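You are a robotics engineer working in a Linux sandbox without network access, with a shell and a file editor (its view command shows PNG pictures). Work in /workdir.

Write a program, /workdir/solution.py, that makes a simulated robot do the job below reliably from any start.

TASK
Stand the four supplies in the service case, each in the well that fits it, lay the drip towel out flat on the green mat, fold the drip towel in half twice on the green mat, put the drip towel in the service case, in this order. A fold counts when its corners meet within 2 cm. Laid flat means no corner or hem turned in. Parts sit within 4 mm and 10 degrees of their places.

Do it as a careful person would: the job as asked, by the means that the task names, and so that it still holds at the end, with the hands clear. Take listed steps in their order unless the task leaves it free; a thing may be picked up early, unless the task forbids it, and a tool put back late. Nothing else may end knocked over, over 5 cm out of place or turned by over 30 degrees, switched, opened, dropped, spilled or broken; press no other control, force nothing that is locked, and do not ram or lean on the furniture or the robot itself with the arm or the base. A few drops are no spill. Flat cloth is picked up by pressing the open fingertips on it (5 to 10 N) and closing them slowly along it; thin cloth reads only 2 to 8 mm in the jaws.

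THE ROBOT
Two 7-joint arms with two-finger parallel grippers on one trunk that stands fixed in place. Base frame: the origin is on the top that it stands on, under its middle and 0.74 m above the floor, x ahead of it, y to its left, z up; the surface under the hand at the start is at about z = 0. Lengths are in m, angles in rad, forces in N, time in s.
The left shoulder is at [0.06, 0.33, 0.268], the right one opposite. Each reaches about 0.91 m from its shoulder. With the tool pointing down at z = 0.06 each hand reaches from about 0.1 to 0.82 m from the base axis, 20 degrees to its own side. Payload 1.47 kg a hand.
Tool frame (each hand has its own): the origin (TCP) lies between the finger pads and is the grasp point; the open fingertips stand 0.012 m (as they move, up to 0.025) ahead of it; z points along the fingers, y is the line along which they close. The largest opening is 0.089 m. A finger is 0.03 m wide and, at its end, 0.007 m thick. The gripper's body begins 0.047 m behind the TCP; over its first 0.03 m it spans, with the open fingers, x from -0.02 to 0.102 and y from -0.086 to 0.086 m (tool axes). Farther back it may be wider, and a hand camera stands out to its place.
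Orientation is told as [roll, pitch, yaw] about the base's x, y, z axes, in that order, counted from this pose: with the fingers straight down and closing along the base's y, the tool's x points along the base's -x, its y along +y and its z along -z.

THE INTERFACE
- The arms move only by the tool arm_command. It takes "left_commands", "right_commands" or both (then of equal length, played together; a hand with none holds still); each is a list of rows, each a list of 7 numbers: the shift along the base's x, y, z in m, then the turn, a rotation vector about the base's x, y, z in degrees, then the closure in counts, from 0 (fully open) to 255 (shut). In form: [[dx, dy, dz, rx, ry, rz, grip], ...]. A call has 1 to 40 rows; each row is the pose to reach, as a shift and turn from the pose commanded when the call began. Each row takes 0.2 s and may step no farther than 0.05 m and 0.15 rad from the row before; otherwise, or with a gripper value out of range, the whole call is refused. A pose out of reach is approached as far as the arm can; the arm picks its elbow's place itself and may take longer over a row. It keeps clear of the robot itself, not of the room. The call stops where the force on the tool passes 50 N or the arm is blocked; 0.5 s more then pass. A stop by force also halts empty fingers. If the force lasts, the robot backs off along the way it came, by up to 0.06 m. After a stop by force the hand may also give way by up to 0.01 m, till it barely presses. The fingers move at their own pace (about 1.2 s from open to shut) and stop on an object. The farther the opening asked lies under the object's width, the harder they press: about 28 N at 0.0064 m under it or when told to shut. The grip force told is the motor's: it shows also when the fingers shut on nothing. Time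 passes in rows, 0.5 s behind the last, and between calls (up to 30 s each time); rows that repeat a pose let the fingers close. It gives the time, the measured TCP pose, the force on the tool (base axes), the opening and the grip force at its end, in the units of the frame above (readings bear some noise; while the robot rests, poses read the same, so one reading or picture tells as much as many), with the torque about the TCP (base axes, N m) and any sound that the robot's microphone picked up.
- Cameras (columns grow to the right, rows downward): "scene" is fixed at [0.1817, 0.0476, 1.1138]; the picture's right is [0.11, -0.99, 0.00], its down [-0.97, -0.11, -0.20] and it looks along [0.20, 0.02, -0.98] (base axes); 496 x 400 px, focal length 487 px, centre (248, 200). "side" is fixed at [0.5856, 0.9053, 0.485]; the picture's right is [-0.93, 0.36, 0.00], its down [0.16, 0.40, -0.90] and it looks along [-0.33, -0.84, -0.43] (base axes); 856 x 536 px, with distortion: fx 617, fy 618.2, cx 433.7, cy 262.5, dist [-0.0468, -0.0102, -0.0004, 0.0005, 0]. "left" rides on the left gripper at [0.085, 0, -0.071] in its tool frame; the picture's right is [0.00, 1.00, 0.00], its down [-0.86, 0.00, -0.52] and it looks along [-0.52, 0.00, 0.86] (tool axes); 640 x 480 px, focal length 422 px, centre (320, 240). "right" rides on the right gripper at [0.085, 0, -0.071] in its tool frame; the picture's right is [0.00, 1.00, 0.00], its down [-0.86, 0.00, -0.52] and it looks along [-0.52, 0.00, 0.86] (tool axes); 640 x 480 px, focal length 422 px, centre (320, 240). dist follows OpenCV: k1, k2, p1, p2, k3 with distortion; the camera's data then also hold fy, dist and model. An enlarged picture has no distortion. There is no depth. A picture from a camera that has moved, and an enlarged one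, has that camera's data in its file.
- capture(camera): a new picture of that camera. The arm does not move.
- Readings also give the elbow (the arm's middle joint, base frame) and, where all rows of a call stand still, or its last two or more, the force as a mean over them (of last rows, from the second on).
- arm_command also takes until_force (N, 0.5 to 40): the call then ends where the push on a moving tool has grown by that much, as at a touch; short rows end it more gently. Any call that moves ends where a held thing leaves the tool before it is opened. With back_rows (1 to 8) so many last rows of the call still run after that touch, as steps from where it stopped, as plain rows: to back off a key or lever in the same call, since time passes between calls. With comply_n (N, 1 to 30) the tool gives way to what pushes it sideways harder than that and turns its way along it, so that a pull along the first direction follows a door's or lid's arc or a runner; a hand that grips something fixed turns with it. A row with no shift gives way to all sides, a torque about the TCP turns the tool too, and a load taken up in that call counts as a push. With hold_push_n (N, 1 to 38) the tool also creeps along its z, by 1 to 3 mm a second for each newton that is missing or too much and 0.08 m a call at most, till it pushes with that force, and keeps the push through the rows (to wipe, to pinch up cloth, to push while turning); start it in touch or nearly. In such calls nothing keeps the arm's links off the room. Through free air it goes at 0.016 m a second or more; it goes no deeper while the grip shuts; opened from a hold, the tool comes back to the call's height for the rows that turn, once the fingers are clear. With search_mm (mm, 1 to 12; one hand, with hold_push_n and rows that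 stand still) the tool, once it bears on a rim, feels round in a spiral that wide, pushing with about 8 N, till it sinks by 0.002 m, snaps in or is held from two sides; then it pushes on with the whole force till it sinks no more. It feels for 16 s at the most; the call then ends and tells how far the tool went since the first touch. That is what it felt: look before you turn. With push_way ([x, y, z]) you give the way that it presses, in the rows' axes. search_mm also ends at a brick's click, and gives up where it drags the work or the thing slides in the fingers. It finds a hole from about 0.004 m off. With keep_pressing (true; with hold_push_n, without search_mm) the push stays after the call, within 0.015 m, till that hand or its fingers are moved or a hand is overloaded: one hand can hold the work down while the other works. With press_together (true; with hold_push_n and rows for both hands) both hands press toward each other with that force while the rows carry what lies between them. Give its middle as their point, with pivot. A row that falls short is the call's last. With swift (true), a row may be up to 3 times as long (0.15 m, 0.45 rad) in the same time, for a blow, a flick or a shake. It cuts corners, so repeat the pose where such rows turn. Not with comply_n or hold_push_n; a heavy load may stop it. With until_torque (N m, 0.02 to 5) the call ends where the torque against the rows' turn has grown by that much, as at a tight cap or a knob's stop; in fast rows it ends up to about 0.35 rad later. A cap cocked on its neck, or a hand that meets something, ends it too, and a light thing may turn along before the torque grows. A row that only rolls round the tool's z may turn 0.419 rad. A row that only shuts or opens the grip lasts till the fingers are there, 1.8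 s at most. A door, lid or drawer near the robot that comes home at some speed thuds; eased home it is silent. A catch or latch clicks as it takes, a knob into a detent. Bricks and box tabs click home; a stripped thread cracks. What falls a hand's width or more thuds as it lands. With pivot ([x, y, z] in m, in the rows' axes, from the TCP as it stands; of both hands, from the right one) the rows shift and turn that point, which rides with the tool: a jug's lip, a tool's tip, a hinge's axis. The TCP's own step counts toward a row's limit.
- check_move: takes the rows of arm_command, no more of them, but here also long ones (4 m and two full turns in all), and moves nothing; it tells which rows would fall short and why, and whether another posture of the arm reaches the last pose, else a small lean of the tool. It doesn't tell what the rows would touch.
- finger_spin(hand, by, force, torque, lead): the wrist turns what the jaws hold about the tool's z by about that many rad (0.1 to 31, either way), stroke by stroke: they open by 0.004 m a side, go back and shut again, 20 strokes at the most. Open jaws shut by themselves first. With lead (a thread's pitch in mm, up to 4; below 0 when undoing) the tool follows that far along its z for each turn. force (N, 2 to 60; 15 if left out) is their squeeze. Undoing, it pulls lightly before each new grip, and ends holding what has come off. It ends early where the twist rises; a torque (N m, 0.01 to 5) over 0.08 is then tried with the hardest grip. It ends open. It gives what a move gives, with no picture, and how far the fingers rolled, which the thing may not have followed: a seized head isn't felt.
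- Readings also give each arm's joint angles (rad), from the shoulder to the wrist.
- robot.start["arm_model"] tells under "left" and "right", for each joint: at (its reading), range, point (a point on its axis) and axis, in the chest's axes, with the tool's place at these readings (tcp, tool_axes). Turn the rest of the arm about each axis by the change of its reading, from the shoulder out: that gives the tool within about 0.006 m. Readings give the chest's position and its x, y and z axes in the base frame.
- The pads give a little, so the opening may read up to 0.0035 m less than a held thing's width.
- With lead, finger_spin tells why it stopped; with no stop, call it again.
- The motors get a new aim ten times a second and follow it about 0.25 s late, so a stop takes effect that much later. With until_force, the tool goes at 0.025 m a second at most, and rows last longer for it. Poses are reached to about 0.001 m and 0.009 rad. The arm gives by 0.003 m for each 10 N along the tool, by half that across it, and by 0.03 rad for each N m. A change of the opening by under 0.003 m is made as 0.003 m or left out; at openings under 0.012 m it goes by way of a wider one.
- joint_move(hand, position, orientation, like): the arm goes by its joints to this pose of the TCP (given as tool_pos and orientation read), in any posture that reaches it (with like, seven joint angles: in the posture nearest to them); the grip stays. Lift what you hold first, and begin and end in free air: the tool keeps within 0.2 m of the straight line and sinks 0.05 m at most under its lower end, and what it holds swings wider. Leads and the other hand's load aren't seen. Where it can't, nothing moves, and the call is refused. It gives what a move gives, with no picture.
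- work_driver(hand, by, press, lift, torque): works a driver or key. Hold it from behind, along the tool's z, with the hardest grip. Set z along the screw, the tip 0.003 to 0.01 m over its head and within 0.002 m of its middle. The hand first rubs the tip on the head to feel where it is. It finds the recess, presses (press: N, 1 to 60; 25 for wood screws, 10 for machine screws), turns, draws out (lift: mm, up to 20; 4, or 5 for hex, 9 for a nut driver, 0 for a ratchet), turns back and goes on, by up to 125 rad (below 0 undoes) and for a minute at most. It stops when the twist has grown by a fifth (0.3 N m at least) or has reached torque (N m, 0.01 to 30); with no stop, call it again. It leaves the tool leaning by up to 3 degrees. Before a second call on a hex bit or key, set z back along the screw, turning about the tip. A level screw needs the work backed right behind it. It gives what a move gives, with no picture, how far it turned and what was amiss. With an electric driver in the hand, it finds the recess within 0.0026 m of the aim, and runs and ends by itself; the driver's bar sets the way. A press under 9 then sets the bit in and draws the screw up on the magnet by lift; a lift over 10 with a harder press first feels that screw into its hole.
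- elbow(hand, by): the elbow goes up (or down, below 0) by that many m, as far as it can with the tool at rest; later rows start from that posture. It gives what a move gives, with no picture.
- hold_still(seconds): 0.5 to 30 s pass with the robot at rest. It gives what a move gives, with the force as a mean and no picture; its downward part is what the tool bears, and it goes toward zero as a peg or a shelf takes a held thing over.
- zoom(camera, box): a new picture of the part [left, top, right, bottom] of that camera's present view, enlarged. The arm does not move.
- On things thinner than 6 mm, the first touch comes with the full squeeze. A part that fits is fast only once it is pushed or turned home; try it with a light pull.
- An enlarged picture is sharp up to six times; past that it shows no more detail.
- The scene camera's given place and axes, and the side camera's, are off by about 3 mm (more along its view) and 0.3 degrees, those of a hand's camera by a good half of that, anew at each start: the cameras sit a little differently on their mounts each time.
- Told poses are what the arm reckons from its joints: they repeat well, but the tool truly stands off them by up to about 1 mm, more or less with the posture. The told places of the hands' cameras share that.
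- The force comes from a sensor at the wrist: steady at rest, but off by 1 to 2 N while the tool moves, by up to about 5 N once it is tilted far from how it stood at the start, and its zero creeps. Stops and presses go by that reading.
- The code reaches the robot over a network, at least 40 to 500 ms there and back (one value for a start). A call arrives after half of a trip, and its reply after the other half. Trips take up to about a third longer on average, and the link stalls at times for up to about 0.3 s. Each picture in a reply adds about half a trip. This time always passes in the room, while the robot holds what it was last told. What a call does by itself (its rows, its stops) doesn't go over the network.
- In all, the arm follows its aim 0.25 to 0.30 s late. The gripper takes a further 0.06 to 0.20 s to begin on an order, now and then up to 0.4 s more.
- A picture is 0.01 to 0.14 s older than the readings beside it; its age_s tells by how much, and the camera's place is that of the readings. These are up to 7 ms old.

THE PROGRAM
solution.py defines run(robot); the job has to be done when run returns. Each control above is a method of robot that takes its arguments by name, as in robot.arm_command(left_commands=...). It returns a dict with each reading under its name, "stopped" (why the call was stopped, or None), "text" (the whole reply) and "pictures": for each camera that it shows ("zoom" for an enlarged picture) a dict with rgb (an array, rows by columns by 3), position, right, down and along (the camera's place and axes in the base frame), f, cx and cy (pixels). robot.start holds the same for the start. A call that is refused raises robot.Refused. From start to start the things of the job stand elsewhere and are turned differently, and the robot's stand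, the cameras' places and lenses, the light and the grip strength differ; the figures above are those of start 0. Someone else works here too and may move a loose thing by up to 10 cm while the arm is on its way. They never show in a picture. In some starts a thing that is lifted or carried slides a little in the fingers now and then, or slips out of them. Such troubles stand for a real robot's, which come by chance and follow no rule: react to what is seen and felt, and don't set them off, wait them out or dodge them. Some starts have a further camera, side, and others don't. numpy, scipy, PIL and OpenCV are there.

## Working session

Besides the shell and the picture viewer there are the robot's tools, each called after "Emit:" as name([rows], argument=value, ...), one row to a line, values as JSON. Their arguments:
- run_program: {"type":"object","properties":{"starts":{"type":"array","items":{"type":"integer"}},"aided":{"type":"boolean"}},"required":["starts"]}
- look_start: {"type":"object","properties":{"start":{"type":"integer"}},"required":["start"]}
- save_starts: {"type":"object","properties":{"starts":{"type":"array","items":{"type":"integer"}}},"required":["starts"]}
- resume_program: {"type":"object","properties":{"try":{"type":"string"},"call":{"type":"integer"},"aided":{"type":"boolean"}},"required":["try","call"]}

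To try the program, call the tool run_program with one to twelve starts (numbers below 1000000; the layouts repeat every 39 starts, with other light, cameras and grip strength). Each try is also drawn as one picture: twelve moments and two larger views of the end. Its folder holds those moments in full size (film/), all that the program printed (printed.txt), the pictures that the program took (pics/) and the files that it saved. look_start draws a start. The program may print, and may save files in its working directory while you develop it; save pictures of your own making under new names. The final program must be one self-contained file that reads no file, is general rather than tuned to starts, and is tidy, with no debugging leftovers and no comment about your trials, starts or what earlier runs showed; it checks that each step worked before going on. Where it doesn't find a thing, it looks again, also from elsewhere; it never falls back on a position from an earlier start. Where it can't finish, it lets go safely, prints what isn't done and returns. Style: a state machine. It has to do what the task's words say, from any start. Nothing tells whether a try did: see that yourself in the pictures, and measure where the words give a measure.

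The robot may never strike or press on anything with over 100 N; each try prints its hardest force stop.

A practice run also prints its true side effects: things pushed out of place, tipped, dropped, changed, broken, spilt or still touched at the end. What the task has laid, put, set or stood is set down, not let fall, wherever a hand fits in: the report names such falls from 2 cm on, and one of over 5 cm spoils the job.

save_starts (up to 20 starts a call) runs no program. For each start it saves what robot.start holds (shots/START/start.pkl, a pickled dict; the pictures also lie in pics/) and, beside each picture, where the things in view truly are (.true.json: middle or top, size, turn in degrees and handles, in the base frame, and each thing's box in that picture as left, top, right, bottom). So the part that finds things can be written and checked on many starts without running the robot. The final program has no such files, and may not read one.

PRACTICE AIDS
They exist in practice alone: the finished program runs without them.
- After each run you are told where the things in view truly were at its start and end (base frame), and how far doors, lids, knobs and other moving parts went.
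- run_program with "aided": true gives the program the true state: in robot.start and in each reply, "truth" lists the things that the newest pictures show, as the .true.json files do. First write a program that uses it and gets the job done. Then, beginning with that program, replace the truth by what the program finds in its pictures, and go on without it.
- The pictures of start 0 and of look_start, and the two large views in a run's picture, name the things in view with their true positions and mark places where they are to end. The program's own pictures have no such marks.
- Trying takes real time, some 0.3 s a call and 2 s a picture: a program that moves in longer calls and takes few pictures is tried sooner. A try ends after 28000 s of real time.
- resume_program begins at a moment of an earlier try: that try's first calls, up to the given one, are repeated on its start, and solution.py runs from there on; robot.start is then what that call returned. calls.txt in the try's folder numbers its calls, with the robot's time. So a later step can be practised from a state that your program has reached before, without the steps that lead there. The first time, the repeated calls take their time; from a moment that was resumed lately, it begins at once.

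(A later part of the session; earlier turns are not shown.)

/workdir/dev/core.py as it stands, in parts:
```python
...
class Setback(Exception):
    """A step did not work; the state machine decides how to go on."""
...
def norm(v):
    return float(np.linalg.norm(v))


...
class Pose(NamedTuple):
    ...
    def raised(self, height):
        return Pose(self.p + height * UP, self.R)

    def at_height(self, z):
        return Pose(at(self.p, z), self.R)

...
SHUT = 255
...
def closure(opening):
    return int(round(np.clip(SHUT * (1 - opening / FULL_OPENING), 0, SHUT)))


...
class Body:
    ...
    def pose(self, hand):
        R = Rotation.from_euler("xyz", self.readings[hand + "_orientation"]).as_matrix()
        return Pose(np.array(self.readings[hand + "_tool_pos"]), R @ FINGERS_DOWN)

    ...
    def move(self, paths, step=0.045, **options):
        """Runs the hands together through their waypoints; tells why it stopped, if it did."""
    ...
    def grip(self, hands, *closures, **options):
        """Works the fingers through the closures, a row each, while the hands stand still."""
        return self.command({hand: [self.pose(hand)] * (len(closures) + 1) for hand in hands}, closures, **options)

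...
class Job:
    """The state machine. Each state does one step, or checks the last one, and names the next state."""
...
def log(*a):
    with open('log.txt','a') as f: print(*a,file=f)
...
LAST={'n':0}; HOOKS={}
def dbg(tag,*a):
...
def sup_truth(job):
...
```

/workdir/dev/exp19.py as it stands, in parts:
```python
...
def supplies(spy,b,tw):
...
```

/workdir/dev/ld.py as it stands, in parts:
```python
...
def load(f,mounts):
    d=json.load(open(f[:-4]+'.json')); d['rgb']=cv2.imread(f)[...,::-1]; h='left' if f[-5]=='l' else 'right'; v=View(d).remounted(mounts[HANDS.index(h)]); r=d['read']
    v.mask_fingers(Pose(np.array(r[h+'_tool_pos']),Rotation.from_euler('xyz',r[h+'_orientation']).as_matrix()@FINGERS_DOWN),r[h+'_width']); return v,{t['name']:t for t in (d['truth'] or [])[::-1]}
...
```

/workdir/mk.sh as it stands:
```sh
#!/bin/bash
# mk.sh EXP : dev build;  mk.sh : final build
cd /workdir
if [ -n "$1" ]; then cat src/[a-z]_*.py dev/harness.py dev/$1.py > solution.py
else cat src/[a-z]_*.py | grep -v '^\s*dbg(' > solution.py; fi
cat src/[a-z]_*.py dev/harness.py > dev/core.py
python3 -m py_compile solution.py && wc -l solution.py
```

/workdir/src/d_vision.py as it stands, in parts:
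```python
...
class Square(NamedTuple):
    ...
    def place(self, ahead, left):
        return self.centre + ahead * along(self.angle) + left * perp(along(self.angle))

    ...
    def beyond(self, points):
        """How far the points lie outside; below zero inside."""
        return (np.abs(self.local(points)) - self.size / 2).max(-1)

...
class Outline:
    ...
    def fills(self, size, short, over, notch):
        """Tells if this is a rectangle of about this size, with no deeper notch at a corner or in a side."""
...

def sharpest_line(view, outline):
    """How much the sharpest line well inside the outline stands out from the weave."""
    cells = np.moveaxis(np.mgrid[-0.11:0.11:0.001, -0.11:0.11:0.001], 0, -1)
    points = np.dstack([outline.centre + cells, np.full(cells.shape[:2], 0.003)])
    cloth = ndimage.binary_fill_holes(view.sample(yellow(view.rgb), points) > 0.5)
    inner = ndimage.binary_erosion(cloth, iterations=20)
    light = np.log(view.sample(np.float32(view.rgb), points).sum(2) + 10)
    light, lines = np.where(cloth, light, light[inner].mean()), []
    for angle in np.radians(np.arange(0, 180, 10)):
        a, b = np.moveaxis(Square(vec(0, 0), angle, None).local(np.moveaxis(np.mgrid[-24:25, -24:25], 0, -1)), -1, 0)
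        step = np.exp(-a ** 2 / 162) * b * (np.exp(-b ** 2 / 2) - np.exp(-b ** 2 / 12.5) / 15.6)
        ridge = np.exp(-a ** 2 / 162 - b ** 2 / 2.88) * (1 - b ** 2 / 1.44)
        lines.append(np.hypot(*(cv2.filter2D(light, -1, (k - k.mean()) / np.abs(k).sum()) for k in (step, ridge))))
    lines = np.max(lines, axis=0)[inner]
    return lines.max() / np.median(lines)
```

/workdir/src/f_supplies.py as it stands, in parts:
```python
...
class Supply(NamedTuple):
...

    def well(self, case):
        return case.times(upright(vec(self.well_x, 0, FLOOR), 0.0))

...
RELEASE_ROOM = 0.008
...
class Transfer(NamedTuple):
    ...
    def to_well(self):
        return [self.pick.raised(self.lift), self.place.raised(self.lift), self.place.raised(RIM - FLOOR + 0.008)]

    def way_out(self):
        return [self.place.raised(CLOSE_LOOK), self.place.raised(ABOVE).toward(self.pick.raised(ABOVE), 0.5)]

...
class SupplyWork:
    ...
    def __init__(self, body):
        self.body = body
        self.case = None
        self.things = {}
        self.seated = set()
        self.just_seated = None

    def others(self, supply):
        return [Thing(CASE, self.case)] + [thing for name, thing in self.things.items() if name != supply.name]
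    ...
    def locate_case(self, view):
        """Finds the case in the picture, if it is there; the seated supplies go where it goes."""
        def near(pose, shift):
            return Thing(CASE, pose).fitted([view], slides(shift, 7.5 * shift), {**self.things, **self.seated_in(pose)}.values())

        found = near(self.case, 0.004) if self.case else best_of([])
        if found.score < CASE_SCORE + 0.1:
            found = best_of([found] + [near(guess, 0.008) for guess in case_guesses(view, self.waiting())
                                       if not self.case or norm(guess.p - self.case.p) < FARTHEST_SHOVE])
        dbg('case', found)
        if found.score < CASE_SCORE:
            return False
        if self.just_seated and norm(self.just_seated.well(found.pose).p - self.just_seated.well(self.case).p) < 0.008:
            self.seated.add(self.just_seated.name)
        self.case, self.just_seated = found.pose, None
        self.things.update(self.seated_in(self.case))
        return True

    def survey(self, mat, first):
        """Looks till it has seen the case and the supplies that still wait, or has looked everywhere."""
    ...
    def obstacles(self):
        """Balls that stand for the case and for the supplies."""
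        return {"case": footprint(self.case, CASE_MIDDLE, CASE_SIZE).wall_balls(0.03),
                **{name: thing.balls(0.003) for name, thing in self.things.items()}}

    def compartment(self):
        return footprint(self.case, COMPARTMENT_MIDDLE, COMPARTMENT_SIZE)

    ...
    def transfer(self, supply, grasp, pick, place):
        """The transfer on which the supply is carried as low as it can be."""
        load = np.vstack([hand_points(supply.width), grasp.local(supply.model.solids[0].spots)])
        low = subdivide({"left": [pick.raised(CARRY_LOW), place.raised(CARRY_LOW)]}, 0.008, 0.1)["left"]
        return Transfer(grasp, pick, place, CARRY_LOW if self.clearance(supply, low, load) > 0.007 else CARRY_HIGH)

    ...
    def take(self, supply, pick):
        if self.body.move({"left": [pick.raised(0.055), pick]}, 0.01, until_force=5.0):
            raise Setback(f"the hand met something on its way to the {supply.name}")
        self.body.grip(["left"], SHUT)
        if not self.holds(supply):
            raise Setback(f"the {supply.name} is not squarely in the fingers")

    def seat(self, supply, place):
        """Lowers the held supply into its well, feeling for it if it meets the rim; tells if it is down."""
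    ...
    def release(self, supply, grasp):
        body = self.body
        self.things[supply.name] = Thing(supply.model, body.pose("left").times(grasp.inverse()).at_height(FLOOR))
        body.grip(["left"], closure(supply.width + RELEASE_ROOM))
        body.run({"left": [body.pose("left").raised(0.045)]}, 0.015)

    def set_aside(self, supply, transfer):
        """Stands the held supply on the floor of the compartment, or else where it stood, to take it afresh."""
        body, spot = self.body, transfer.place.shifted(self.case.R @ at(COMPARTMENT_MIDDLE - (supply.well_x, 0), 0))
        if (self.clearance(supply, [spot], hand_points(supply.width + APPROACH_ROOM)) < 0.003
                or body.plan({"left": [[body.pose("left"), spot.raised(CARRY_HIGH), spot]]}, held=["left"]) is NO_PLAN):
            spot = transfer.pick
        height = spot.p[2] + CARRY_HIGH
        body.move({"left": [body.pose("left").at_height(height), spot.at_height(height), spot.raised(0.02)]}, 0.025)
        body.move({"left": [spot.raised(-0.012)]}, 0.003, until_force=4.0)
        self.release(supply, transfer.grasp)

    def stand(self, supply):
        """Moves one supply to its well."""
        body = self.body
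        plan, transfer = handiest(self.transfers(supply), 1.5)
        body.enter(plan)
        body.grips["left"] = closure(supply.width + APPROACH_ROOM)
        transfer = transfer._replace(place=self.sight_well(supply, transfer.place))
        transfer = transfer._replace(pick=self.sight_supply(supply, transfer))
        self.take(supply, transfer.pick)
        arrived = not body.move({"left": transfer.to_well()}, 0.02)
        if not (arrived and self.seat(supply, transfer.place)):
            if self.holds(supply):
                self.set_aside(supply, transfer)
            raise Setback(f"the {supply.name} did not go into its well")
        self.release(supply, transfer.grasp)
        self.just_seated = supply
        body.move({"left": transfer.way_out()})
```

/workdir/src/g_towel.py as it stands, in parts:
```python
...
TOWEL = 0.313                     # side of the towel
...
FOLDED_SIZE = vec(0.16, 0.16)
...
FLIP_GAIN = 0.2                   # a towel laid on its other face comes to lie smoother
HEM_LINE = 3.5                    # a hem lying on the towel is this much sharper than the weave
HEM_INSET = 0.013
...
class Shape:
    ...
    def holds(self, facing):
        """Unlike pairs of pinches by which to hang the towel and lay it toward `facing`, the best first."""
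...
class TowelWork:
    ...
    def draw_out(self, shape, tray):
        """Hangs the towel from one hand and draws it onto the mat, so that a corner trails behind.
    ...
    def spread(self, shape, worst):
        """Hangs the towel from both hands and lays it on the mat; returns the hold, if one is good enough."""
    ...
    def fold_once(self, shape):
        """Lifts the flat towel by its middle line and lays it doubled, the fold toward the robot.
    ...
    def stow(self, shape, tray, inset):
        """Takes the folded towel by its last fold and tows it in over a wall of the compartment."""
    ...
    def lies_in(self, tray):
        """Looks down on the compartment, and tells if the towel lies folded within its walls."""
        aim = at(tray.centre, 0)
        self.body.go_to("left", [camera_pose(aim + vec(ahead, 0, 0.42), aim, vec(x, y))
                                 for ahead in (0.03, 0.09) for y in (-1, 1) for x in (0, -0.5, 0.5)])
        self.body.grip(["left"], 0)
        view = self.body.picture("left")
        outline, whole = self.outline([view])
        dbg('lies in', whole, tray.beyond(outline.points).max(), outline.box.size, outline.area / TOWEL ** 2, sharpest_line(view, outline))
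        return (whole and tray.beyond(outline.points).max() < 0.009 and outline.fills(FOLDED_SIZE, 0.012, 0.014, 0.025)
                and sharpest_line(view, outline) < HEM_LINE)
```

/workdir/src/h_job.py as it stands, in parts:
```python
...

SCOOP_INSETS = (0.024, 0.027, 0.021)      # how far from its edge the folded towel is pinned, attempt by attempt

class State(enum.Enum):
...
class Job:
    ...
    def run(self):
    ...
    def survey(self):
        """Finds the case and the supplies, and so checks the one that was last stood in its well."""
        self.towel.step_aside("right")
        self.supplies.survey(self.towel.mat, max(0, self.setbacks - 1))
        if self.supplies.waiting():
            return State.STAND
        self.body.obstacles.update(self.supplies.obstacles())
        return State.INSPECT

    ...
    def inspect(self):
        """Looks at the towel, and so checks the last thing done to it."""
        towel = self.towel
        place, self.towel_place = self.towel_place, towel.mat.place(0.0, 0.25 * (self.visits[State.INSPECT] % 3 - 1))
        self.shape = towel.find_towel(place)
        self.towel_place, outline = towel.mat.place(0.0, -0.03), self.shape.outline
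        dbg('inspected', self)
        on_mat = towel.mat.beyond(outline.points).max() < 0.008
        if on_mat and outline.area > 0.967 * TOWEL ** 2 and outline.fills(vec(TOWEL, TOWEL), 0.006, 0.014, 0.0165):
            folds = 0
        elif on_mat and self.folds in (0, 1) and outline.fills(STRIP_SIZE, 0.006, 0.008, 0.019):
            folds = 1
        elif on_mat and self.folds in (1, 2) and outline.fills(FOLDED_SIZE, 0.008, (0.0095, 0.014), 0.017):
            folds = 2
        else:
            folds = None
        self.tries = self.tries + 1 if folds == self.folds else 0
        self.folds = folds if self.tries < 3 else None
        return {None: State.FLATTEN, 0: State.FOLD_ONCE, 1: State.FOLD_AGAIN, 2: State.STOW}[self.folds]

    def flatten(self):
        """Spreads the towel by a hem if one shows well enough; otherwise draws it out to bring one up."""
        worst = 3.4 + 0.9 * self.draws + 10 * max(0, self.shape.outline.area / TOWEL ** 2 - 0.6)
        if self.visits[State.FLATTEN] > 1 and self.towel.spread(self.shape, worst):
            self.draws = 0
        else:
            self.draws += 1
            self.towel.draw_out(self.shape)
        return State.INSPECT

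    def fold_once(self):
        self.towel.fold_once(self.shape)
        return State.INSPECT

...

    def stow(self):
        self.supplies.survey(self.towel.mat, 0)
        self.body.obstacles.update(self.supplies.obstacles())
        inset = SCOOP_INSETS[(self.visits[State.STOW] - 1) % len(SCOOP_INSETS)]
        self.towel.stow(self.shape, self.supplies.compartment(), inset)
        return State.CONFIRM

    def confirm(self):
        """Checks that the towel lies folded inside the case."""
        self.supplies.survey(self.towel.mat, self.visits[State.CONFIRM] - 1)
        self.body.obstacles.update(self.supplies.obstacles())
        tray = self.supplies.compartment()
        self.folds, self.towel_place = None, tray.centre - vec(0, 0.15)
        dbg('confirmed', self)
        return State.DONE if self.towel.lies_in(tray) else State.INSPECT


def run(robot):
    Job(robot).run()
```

```bash
cd /workdir; grep -h "^SETBACK" runs/0[34][0-9]_start*/log.txt | sort | uniq -c | sort -rn; python3 - <<'EOF'
import json,glob,numpy as np
for d in sorted(glob.glob('/workdir/runs/04[123]_start*/')):
    last={}; out=[]
    for f in sorted(glob.glob(d+'x*.json')):
        j=json.load(open(f))
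        for t in (j['truth'] or []):
            if 'centre' in t and t['name']!='drip towel':
                p=np.array(t['centre'][:2]); n=t['name']
                if n in last and 0.012<np.linalg.norm(p-last[n])<0.105 and n not in('green mat',): out.append((f.split('/')[-1][:-5],n,round(float(np.linalg.norm(p-last[n])),3)))
                last[n]=p
    if out: print(d[-14:],out[:6])
EOF
```

```text
     65 SETBACK neither hand reaches the towel
     15 SETBACK the towel is not in the fingers
     13 SETBACK the left hand did not arrive
     12 SETBACK no posture reaches the place
     11 SETBACK the left arm cannot go there
     11 SETBACK the fingers did not catch all layers cleanly
      6 SETBACK the service case is not in view
      4 SETBACK thick
      4 SETBACK the fingers did not catch both layers cleanly
      3 SETBACK the right hand did not arrive
      3 SETBACK the right arm cannot go there
      1 SETBACK the power bridge did not go into its well
      1 SETBACK the inhibitor bottle did not go into its well
      1 SETBACK the dye dropper is no longer there
      1 SETBACK a hand met something on its way to the towel
1_start251166/ [('x001_cal_s', 'fan nut', 0.042), ('x001_cal_s', 'fan nut', 0.042), ('x006_cal_r', 'fan nut', 0.042), ('x006_cal_r', 'fan nut', 0.042), ('x006_cal_r', 'fan nut', 0.084), ('x007_cal_r', 'fan nut', 0.084)]
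1_start333845/ [('x001_cal_s', 'fan nut', 0.042), ('x001_cal_s', 'fan nut', 0.042), ('x001_cal_s', 'fan nut', 0.042), ('x006_cal_r', 'fan nut', 0.084), ('x006_cal_r', 'fan nut', 0.042), ('x006_cal_r', 'fan nut', 0.084)]
1_start392713/ [('x001_cal_s', 'fan nut', 0.042), ('x001_cal_s', 'fan nut', 0.084), ('x001_cal_s', 'fan nut', 0.042), ('x006_cal_r', 'fan nut', 0.084), ('x006_cal_r', 'fan nut', 0.042), ('x006_cal_r', 'fan nut', 0.084)]
1_start401247/ [('x001_cal_s', 'fan nut', 0.042), ('x001_cal_s', 'fan nut', 0.084), ('x001_cal_s', 'fan nut', 0.042), ('x006_cal_r', 'fan nut', 0.084), ('x006_cal_r', 'fan nut', 0.042), ('x006_cal_r', 'fan nut', 0.084)]
1_start463557/ [('x001_cal_s', 'fan nut', 0.042), ('x001_cal_s', 'fan nut', 0.042), ('x006_cal_r', 'fan nut', 0.042), ('x006_cal_r', 'fan nut', 0.042), ('x006_cal_r', 'fan nut', 0.084), ('x007_cal_r', 'fan nut', 0.084)]
1_start525917/ [('x001_cal_s', 'fan nut', 0.042), ('x001_cal_s', 'fan nut', 0.084), ('x006_cal_r', 'fan nut', 0.084), ('x006_cal_r', 'fan nut', 0.042), ('x006_cal_r', 'fan nut', 0.084), ('x007_cal_r', 'fan nut', 0.084)]
1_start529139/ [('x001_cal_s', 'fan nut', 0.042), ('x001_cal_s', 'fan nut', 0.084), ('x001_cal_s', 'fan nut', 0.042), ('x006_cal_r', 'fan nut', 0.084), ('x006_cal_r', 'fan nut', 0.042), ('x006_cal_r', 'fan nut', 0.084)]
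1_start531812/ [('x001_cal_s', 'fan nut', 0.042), ('x001_cal_s', 'fan nut', 0.084), ('x001_cal_s', 'fan nut', 0.042), ('x006_cal_r', 'fan nut', 0.042), ('x006_cal_r', 'fan nut', 0.042), ('x006_cal_r', 'fan nut', 0.084)]
1_start745776/ [('x001_cal_s', 'fan nut', 0.042), ('x001_cal_s', 'fan nut', 0.084), ('x006_cal_r', 'fan nut', 0.042), ('x006_cal_r', 'fan nut', 0.042), ('x006_cal_r', 'fan nut', 0.084), ('x007_cal_r', 'fan nut', 0.084)]
1_start777552/ [('x001_cal_s', 'fan nut', 0.042), ('x001_cal_s', 'fan nut', 0.084), ('x006_cal_r', 'fan nut', 0.042), ('x006_cal_r', 'fan nut', 0.042), ('x006_cal_r', 'fan nut', 0.084), ('x007_cal_r', 'fan nut', 0.084)]
1_start920957/ [('x001_cal_s', 'fan nut', 0.042), ('x001_cal_s', 'fan nut', 0.042), ('x001_cal_s', 'fan nut', 0.042), ('x006_cal_r', 'fan nut', 0.084), ('x006_cal_r', 'fan nut', 0.042), ('x006_cal_r', 'fan nut', 0.084)]
1_start973978/ [('x001_cal_s', 'fan nut', 0.042), ('x001_cal_s', 'fan nut', 0.084), ('x006_cal_r', 'fan nut', 0.084), ('x006_cal_r', 'fan nut', 0.042), ('x006_cal_r', 'fan nut', 0.084), ('x007_cal_r', 'fan nut', 0.084)]
2_start150072/ [('x001_cal_s', 'fan nut', 0.042), ('x001_cal_s', 'fan nut', 0.084), ('x001_cal_s', 'fan nut', 0.042), ('x006_cal_r', 'fan nut', 0.084), ('x006_cal_r', 'fan nut', 0.042), ('x006_cal_r', 'fan nut', 0.084)]
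2_start169979/ [('x001_cal_s', 'fan nut', 0.042), ('x001_cal_s', 'fan nut', 0.084), ('x006_cal_r', 'fan nut', 0.084), ('x006_cal_r', 'fan nut', 0.042), ('x006_cal_r', 'fan nut', 0.084), ('x007_cal_r', 'fan nut', 0.084)]
2_start181302/ [('x001_cal_s', 'fan nut', 0.042), ('x001_cal_s', 'fan nut', 0.084), ('x006_cal_r', 'fan nut', 0.084), ('x006_cal_r', 'fan nut', 0.042), ('x006_cal_r', 'fan nut', 0.084), ('x007_cal_r', 'fan nut', 0.084)]
2_start217321/ [('x001_cal_s', 'fan nut', 0.042), ('x001_cal_s', 'fan nut', 0.084), ('x006_cal_r', 'fan nut', 0.084), ('x006_cal_r', 'fan nut', 0.042), ('x007_cal_r', 'fan nut', 0.084), ('x007_cal_r', 'fan nut', 0.042)]
2_start324273/ [('x001_cal_s', 'fan nut', 0.042), ('x001_cal_s', 'fan nut', 0.042), ('x006_cal_r', 'fan nut', 0.042), ('x006_cal_r', 'fan nut', 0.042), ('x006_cal_r', 'fan nut', 0.084), ('x007_cal_r', 'fan nut', 0.084)]
2_start351946/ [('x001_cal_s', 'fan nut', 0.042), ('x001_cal_s', 'fan nut', 0.084), ('x001_cal_s', 'fan nut', 0.042), ('x006_cal_r', 'fan nut', 0.042), ('x006_cal_r', 'fan nut', 0.042), ('x006_cal_r', 'fan nut', 0.084)]
2_start390472/ [('x001_cal_s', 'fan nut', 0.042), ('x001_cal_s', 'fan nut', 0.042), ('x006_cal_r', 'fan nut', 0.042), ('x006_cal_r', 'fan nut', 0.042), ('x006_cal_r', 'fan nut', 0.084), ('x007_cal_r', 'fan nut', 0.084)]
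42_start70974/ [('x001_cal_s', 'fan nut', 0.042), ('x001_cal_s', 'fan nut', 0.084), ('x006_cal_r', 'fan nut', 0.084), ('x006_cal_r', 'fan nut', 0.042), ('x006_cal_r', 'fan nut', 0.084), ('x007_cal_r', 'fan nut', 0.084)]
2_start735965/ [('x001_cal_s', 'fan nut', 0.042), ('x001_cal_s', 'fan nut', 0.084), ('x006_cal_r', 'fan nut', 0.084), ('x006_cal_r', 'fan nut', 0.042), ('x006_cal_r', 'fan nut', 0.084), ('x007_cal_r', 'fan nut', 0.084)]
2_start793640/ [('x001_cal_s', 'fan nut', 0.042), ('x001_cal_s', 'fan nut', 0.042), ('x001_cal_s', 'fan nut', 0.042), ('x006_cal_r', 'fan nut', 0.084), ('x006_cal_r', 'fan nut', 0.042), ('x006_cal_r', 'fan nut', 0.084)]
2_start856153/ [('x001_cal_s', 'fan nut', 0.042), ('x001_cal_s', 'fan nut', 0.084), ('x006_cal_r', 'fan nut', 0.042), ('x006_cal_r', 'fan nut', 0.042), ('x006_cal_r', 'fan nut', 0.084), ('x007_cal_r', 'fan nut', 0.084)]
2_start903810/ [('x001_cal_s', 'fan nut', 0.042), ('x001_cal_s', 'fan nut', 0.084), ('x006_cal_r', 'fan nut', 0.084), ('x006_cal_r', 'fan nut', 0.042), ('x006_cal_r', 'fan nut', 0.084), ('x007_cal_r', 'fan nut', 0.084)]
3_start179784/ [('x001_cal_s', 'fan nut', 0.042), ('x001_cal_s', 'fan nut', 0.042), ('x001_cal_s', 'fan nut', 0.042), ('x006_cal_r', 'fan nut', 0.084), ('x006_cal_r', 'fan nut', 0.042), ('x006_cal_r', 'fan nut', 0.084)]
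3_start282234/ [('x001_cal_s', 'fan nut', 0.042), ('x001_cal_s', 'fan nut', 0.042), ('x001_cal_s', 'fan nut', 0.042), ('x006_cal_r', 'fan nut', 0.084), ('x006_cal_r', 'fan nut', 0.042), ('x006_cal_r', 'fan nut', 0.084)]
3_start349946/ [('x001_cal_s', 'fan nut', 0.042), ('x001_cal_s', 'fan nut', 0.084), ('x001_cal_s', 'fan nut', 0.042), ('x006_cal_r', 'fan nut', 0.042), ('x006_cal_r', 'fan nut', 0.042), ('x006_cal_r', 'fan nut', 0.042)]
3_start446570/ [('x001_cal_s', 'fan nut', 0.042), ('x001_cal_s', 'fan nut', 0.042), ('x001_cal_s', 'fan nut', 0.042), ('x006_cal_r', 'fan nut', 0.042), ('x006_cal_r', 'fan nut', 0.042), ('x006_cal_r', 'fan nut', 0.042)]
3_start663555/ [('x001_cal_s', 'fan nut', 0.042), ('x001_cal_s', 'fan nut', 0.084), ('x006_cal_r', 'fan nut', 0.084), ('x006_cal_r', 'fan nut', 0.042), ('x006_cal_r', 'fan nut', 0.084), ('x007_cal_r', 'fan nut', 0.084)]
3_start689817/ [('x001_cal_s', 'fan nut', 0.042), ('x001_cal_s', 'fan nut', 0.084), ('x001_cal_s', 'fan nut', 0.042), ('x006_cal_r', 'fan nut', 0.042), ('x006_cal_r', 'fan nut', 0.042), ('x006_cal_r', 'fan nut', 0.084)]
3_start747335/ [('x001_cal_s', 'fan nut', 0.042), ('x001_cal_s', 'fan nut', 0.084), ('x006_cal_r', 'fan nut', 0.042), ('x006_cal_r', 'fan nut', 0.042), ('x006_cal_r', 'fan nut', 0.084), ('x007_cal_r', 'fan nut', 0.084)]
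3_start790955/ [('x001_cal_s', 'fan nut', 0.042), ('x001_cal_s', 'fan nut', 0.084), ('x006_cal_r', 'fan nut', 0.084), ('x006_cal_r', 'fan nut', 0.042), ('x006_cal_r', 'fan nut', 0.084), ('x007_cal_r', 'fan nut', 0.084)]
3_start804766/ [('x001_cal_s', 'fan nut', 0.042), ('x001_cal_s', 'fan nut', 0.042), ('x001_cal_s', 'fan nut', 0.042), ('x006_cal_r', 'fan nut', 0.084), ('x006_cal_r', 'fan nut', 0.042), ('x006_cal_r', 'fan nut', 0.084)]
3_start828803/ [('x001_cal_s', 'fan nut', 0.042), ('x001_cal_s', 'fan nut', 0.084), ('x001_cal_s', 'fan nut', 0.042), ('x006_cal_r', 'fan nut', 0.084), ('x006_cal_r', 'fan nut', 0.042), ('x006_cal_r', 'fan nut', 0.084)]
3_start898339/ [('x001_cal_s', 'fan nut', 0.042), ('x001_cal_s', 'fan nut', 0.042), ('x006_cal_r', 'fan nut', 0.042), ('x006_cal_r', 'fan nut', 0.042), ('x006_cal_r', 'fan nut', 0.084), ('x007_cal_r', 'fan nut', 0.084)]
3_start947609/ [('x001_cal_s', 'fan nut', 0.042), ('x001_cal_s', 'fan nut', 0.084), ('x001_cal_s', 'fan nut', 0.042), ('x006_cal_r', 'fan nut', 0.084), ('x006_cal_r', 'fan nut', 0.042), ('x006_cal_r', 'fan nut', 0.084)]
```

```bash
cd /workdir; python3 - <<'EOF'
import json,glob,numpy as np
for d in sorted(glob.glob('/workdir/runs/04[123]_start*/')+glob.glob('/workdir/runs/038_start*/')):
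    last={}; out=[]
    for f in sorted(glob.glob(d+'x*.json')):
        j=json.load(open(f))
        for t in (j['truth'] or []):
            if 'centre' in t and t['name'] in('service case','power bridge','test strip tub','dye dropper','inhibitor bottle'):
                p=np.array(t['centre'][:2]); n=t['name']
                if n in last and 0.012<np.linalg.norm(p-last[n])<0.102 and (p[0]>0.44 or n=='service case'): out.append((f.split('/')[-1][:-5],n[-7:],round(float(np.linalg.norm(p-last[n])),3)))
                last[n]=p
    if out: print(d[-14:],out[:3])
EOF
python3 - <<'EOF'
p='/workdir/src/f_supplies.py'; s=open(p).read()
s=s.replace('''        self.just_seated = None

''','''
''',1)
s=s.replace('''        if self.just_seated and norm(self.just_seated.well(found.pose).p - self.just_seated.well(self.case).p) < 0.008:
            self.seated.add(self.just_seated.name)
        self.case, self.just_seated = found.pose, None
''','''        self.case = found.pose
''')
s=s.replace('''    def well(self, case):''','''    def height(self):
        return self.model.solids[-1].spots[:, 2].max()

    def well(self, case):''')
s=s.replace('''    def set_aside(self, supply, transfer):''','''    def stands_home(self, supply, held):
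        """Feels for the top of the supply that was let go at this pose; if it stands cocked, takes it again."""
        body, top = self.body, held.raised(supply.height() - supply.grip)
        body.run({"left": [top.raised(0.025)]}, 0.015)
        body.grip(["left"], SHUT)
        touched = body.move({"left": [top.raised(-0.005)]}, 0.0025, until_force=4.0)
        excess = body.pose("left").p[2] - top.p[2]
        dbg('top', touched and touched[:60], round(excess, 4))
        body.run({"left": [top.raised(0.025)]}, 0.015)
        body.grip(["left"], closure(supply.width + RELEASE_ROOM))
        if excess > 0.003:
            self.take(supply, held)
        return bool(touched) and excess <= 0.003

    def set_aside(self, supply, transfer):''')
old=s[s.index('        arrived = not body.move({"left": transfer.to_well()}, 0.02)'):]
new='''        if not body.move({"left": transfer.to_well()}, 0.02) and self.seat(supply, transfer.place):
            held = body.pose("left").at_height(transfer.place.p[2])
            self.release(supply, transfer.grasp)
            if self.stands_home(supply, held):
                self.seated.add(supply.name)
                body.move({"left": transfer.way_out()})
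                return
        if self.holds(supply):
            self.set_aside(supply, transfer)
        raise Setback(f"the {supply.name} did not go into its well")
'''
s=s.replace(old,new)
open(p,'w').write(s)

p='/workdir/src/h_job.py'; s=open(p).read()
s=s.replace("SCOOP_INSETS = (0.024, 0.027, 0.021)","SCOOP_INSETS = (0.021, 0.025, 0.023)")
s=s.replace("outline.fills(FOLDED_SIZE, 0.008, (0.0095, 0.014), 0.017)","outline.fills(FOLDED_SIZE, 0.008, (0.008, 0.0125), 0.0138)")
s=s.replace('''"""Finds the case and the supplies, and so checks the one that was last stood in its well."""''','''"""Finds the case and the supplies."""''')
old=s[s.index('    def flatten(self):'):s.index('    def fold_once(self):')]
new='''    def find_compartment(self, lookout=0):
        self.supplies.survey(self.towel.mat, lookout)
        self.body.obstacles.update(self.supplies.obstacles())
        return self.supplies.compartment()

    def flatten(self):
        """Spreads the towel by a hem if one shows well enough; otherwise draws it out to bring one up."""
        outline, tray = self.shape.outline, self.supplies.compartment()
        worst = 3.4 + 0.9 * self.draws + 10 * max(0, outline.area / TOWEL ** 2 - 0.6)
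        if tray.beyond(outline.points).min() < -0.02:
            tray = self.find_compartment()
        elif self.visits[State.FLATTEN] > 1 and self.towel.spread(self.shape, worst):
            self.draws = 0
            return State.INSPECT
        self.draws += 1
        self.towel.draw_out(self.shape, tray)
        return State.INSPECT

'''
s=s.replace(old,new)
old=s[s.index('    def stow(self):'):s.index("        self.folds, self.towel_place = None, tray.centre")]
new='''    def stow(self):
        inset = SCOOP_INSETS[(self.visits[State.STOW] - 1) % len(SCOOP_INSETS)]
        self.towel.stow(self.shape, self.find_compartment(), inset)
        return State.CONFIRM

    def confirm(self):
        """Checks that the towel lies folded inside the case."""
        tray = self.find_compartment(self.visits[State.CONFIRM] - 1)
'''
s=s.replace(old,new)
open(p,'w').write(s)
p='/workdir/src/g_towel.py'; s=open(p).read()
s=s.replace("outline.fills(FOLDED_SIZE, 0.012, 0.014, 0.025)","outline.fills(FOLDED_SIZE, 0.012, 0.0125, 0.0105)").replace("HEM_LINE = 3.5 ","HEM_LINE = 3.1 ")
open(p,'w').write(s)
p='/workdir/src/d_vision.py'; s=open(p).read()
s=s.replace("notch\n\n\n\n\ndef sharpest","notch\n\n\ndef sharpest")
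open(p,'w').write(s)
EOF
./mk.sh exp22; sed -n '/    def release/,$p' src/f_supplies.py
```

```text
8_start489037/ [('x011_survey_l', ' bridge', 0.095), ('x014_survey_l', 'rip tub', 0.096)]
3_start828803/ [('x054_watch_l', 'ce case', 0.021), ('x058_watch_l', 'ce case', 0.021)]
3_start947609/ [('x040_watch_l', 'ce case', 0.026)]
2207 solution.py
    def release(self, supply, grasp):
        body = self.body
        self.things[supply.name] = Thing(supply.model, body.pose("left").times(grasp.inverse()).at_height(FLOOR))
        body.grip(["left"], closure(supply.width + RELEASE_ROOM))
        body.run({"left": [body.pose("left").raised(0.045)]}, 0.015)

    def stands_home(self, supply, held):
        """Feels for the top of the supply that was let go at this pose; if it stands cocked, takes it again."""
        body, top = self.body, held.raised(supply.height() - supply.grip)
        body.run({"left": [top.raised(0.025)]}, 0.015)
        body.grip(["left"], SHUT)
        touched = body.move({"left": [top.raised(-0.005)]}, 0.0025, until_force=4.0)
        excess = body.pose("left").p[2] - top.p[2]
        dbg('top', touched and touched[:60], round(excess, 4))
        body.run({"left": [top.raised(0.025)]}, 0.015)
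        body.grip(["left"], closure(supply.width + RELEASE_ROOM))
        if excess > 0.003:
            self.take(supply, held)
        return bool(touched) and excess <= 0.003

    def set_aside(self, supply, transfer):
        """Stands the held supply on the floor of the compartment, or else where it stood, to take it afresh."""
        body, spot = self.body, transfer.place.shifted(self.case.R @ at(COMPARTMENT_MIDDLE - (supply.well_x, 0), 0))
        if (self.clearance(supply, [spot], hand_points(supply.width + APPROACH_ROOM)) < 0.003
                or body.plan({"left": [[body.pose("left"), spot.raised(CARRY_HIGH), spot]]}, held=["left"]) is NO_PLAN):
            spot = transfer.pick
        height = spot.p[2] + CARRY_HIGH
        body.move({"left": [body.pose("left").at_height(height), spot.at_height(height), spot.raised(0.02)]}, 0.025)
        body.move({"left": [spot.raised(-0.012)]}, 0.003, until_force=4.0)
        self.release(supply, transfer.grasp)

    def stand(self, supply):
        """Moves one supply to its well."""
        body = self.body
        plan, transfer = handiest(self.transfers(supply), 1.5)
        body.enter(plan)
        body.grips["left"] = closure(supply.width + APPROACH_ROOM)
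        transfer = transfer._replace(place=self.sight_well(supply, transfer.place))
        transfer = transfer._replace(pick=self.sight_supply(supply, transfer))
        self.take(supply, transfer.pick)
        if not body.move({"left": transfer.to_well()}, 0.02) and self.seat(supply, transfer.place):
            held = body.pose("left").at_height(transfer.place.p[2])
            self.release(supply, transfer.grasp)
            if self.stands_home(supply, held):
                self.seated.add(supply.name)
                body.move({"left": transfer.way_out()})
                return
        if self.holds(supply):
            self.set_aside(supply, transfer)
        raise Setback(f"the {supply.name} did not go into its well")
```

```bash
cd /workdir; cat > dev/exp24.py <<'EOF'

def experiment(spy,S):
    LAST['S']=S%39; LAST['cams']=spy.start['pictures']
    job=Job(spy); sw=job.supplies; b=job.body
    oldsurvey=sw.survey
    def survey(*a): oldsurvey(*a); sup_truth(job)
    sw.survey=survey
    oldhome=sw.stands_home; n=[0]
    def home(supply,held):
        n[0]+=1
        if S%3==0 and n[0]==1+(S//3)%4: log('FORCED',supply.name); return oldhome(supply._replace(grip=supply.grip+0.005),held)
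        return oldhome(supply,held)
    sw.stands_home=home
    oldstates=job.states
    def states():
        d=oldstates(); d[State.INSPECT]=(None,None,0); return d
    job.states=states
    job.run()
EOF
./mk.sh exp24; python3 -c "
import random
print([random.randrange(1000,25000)*39+l for l in (17,9,29,35,4,0,13,2,24,38,10,27)])"
```

```text
2204 solution.py
[286784, 754776, 249551, 931472, 960262, 796653, 153166, 654617, 963051, 618695, 630367, 974754]
```

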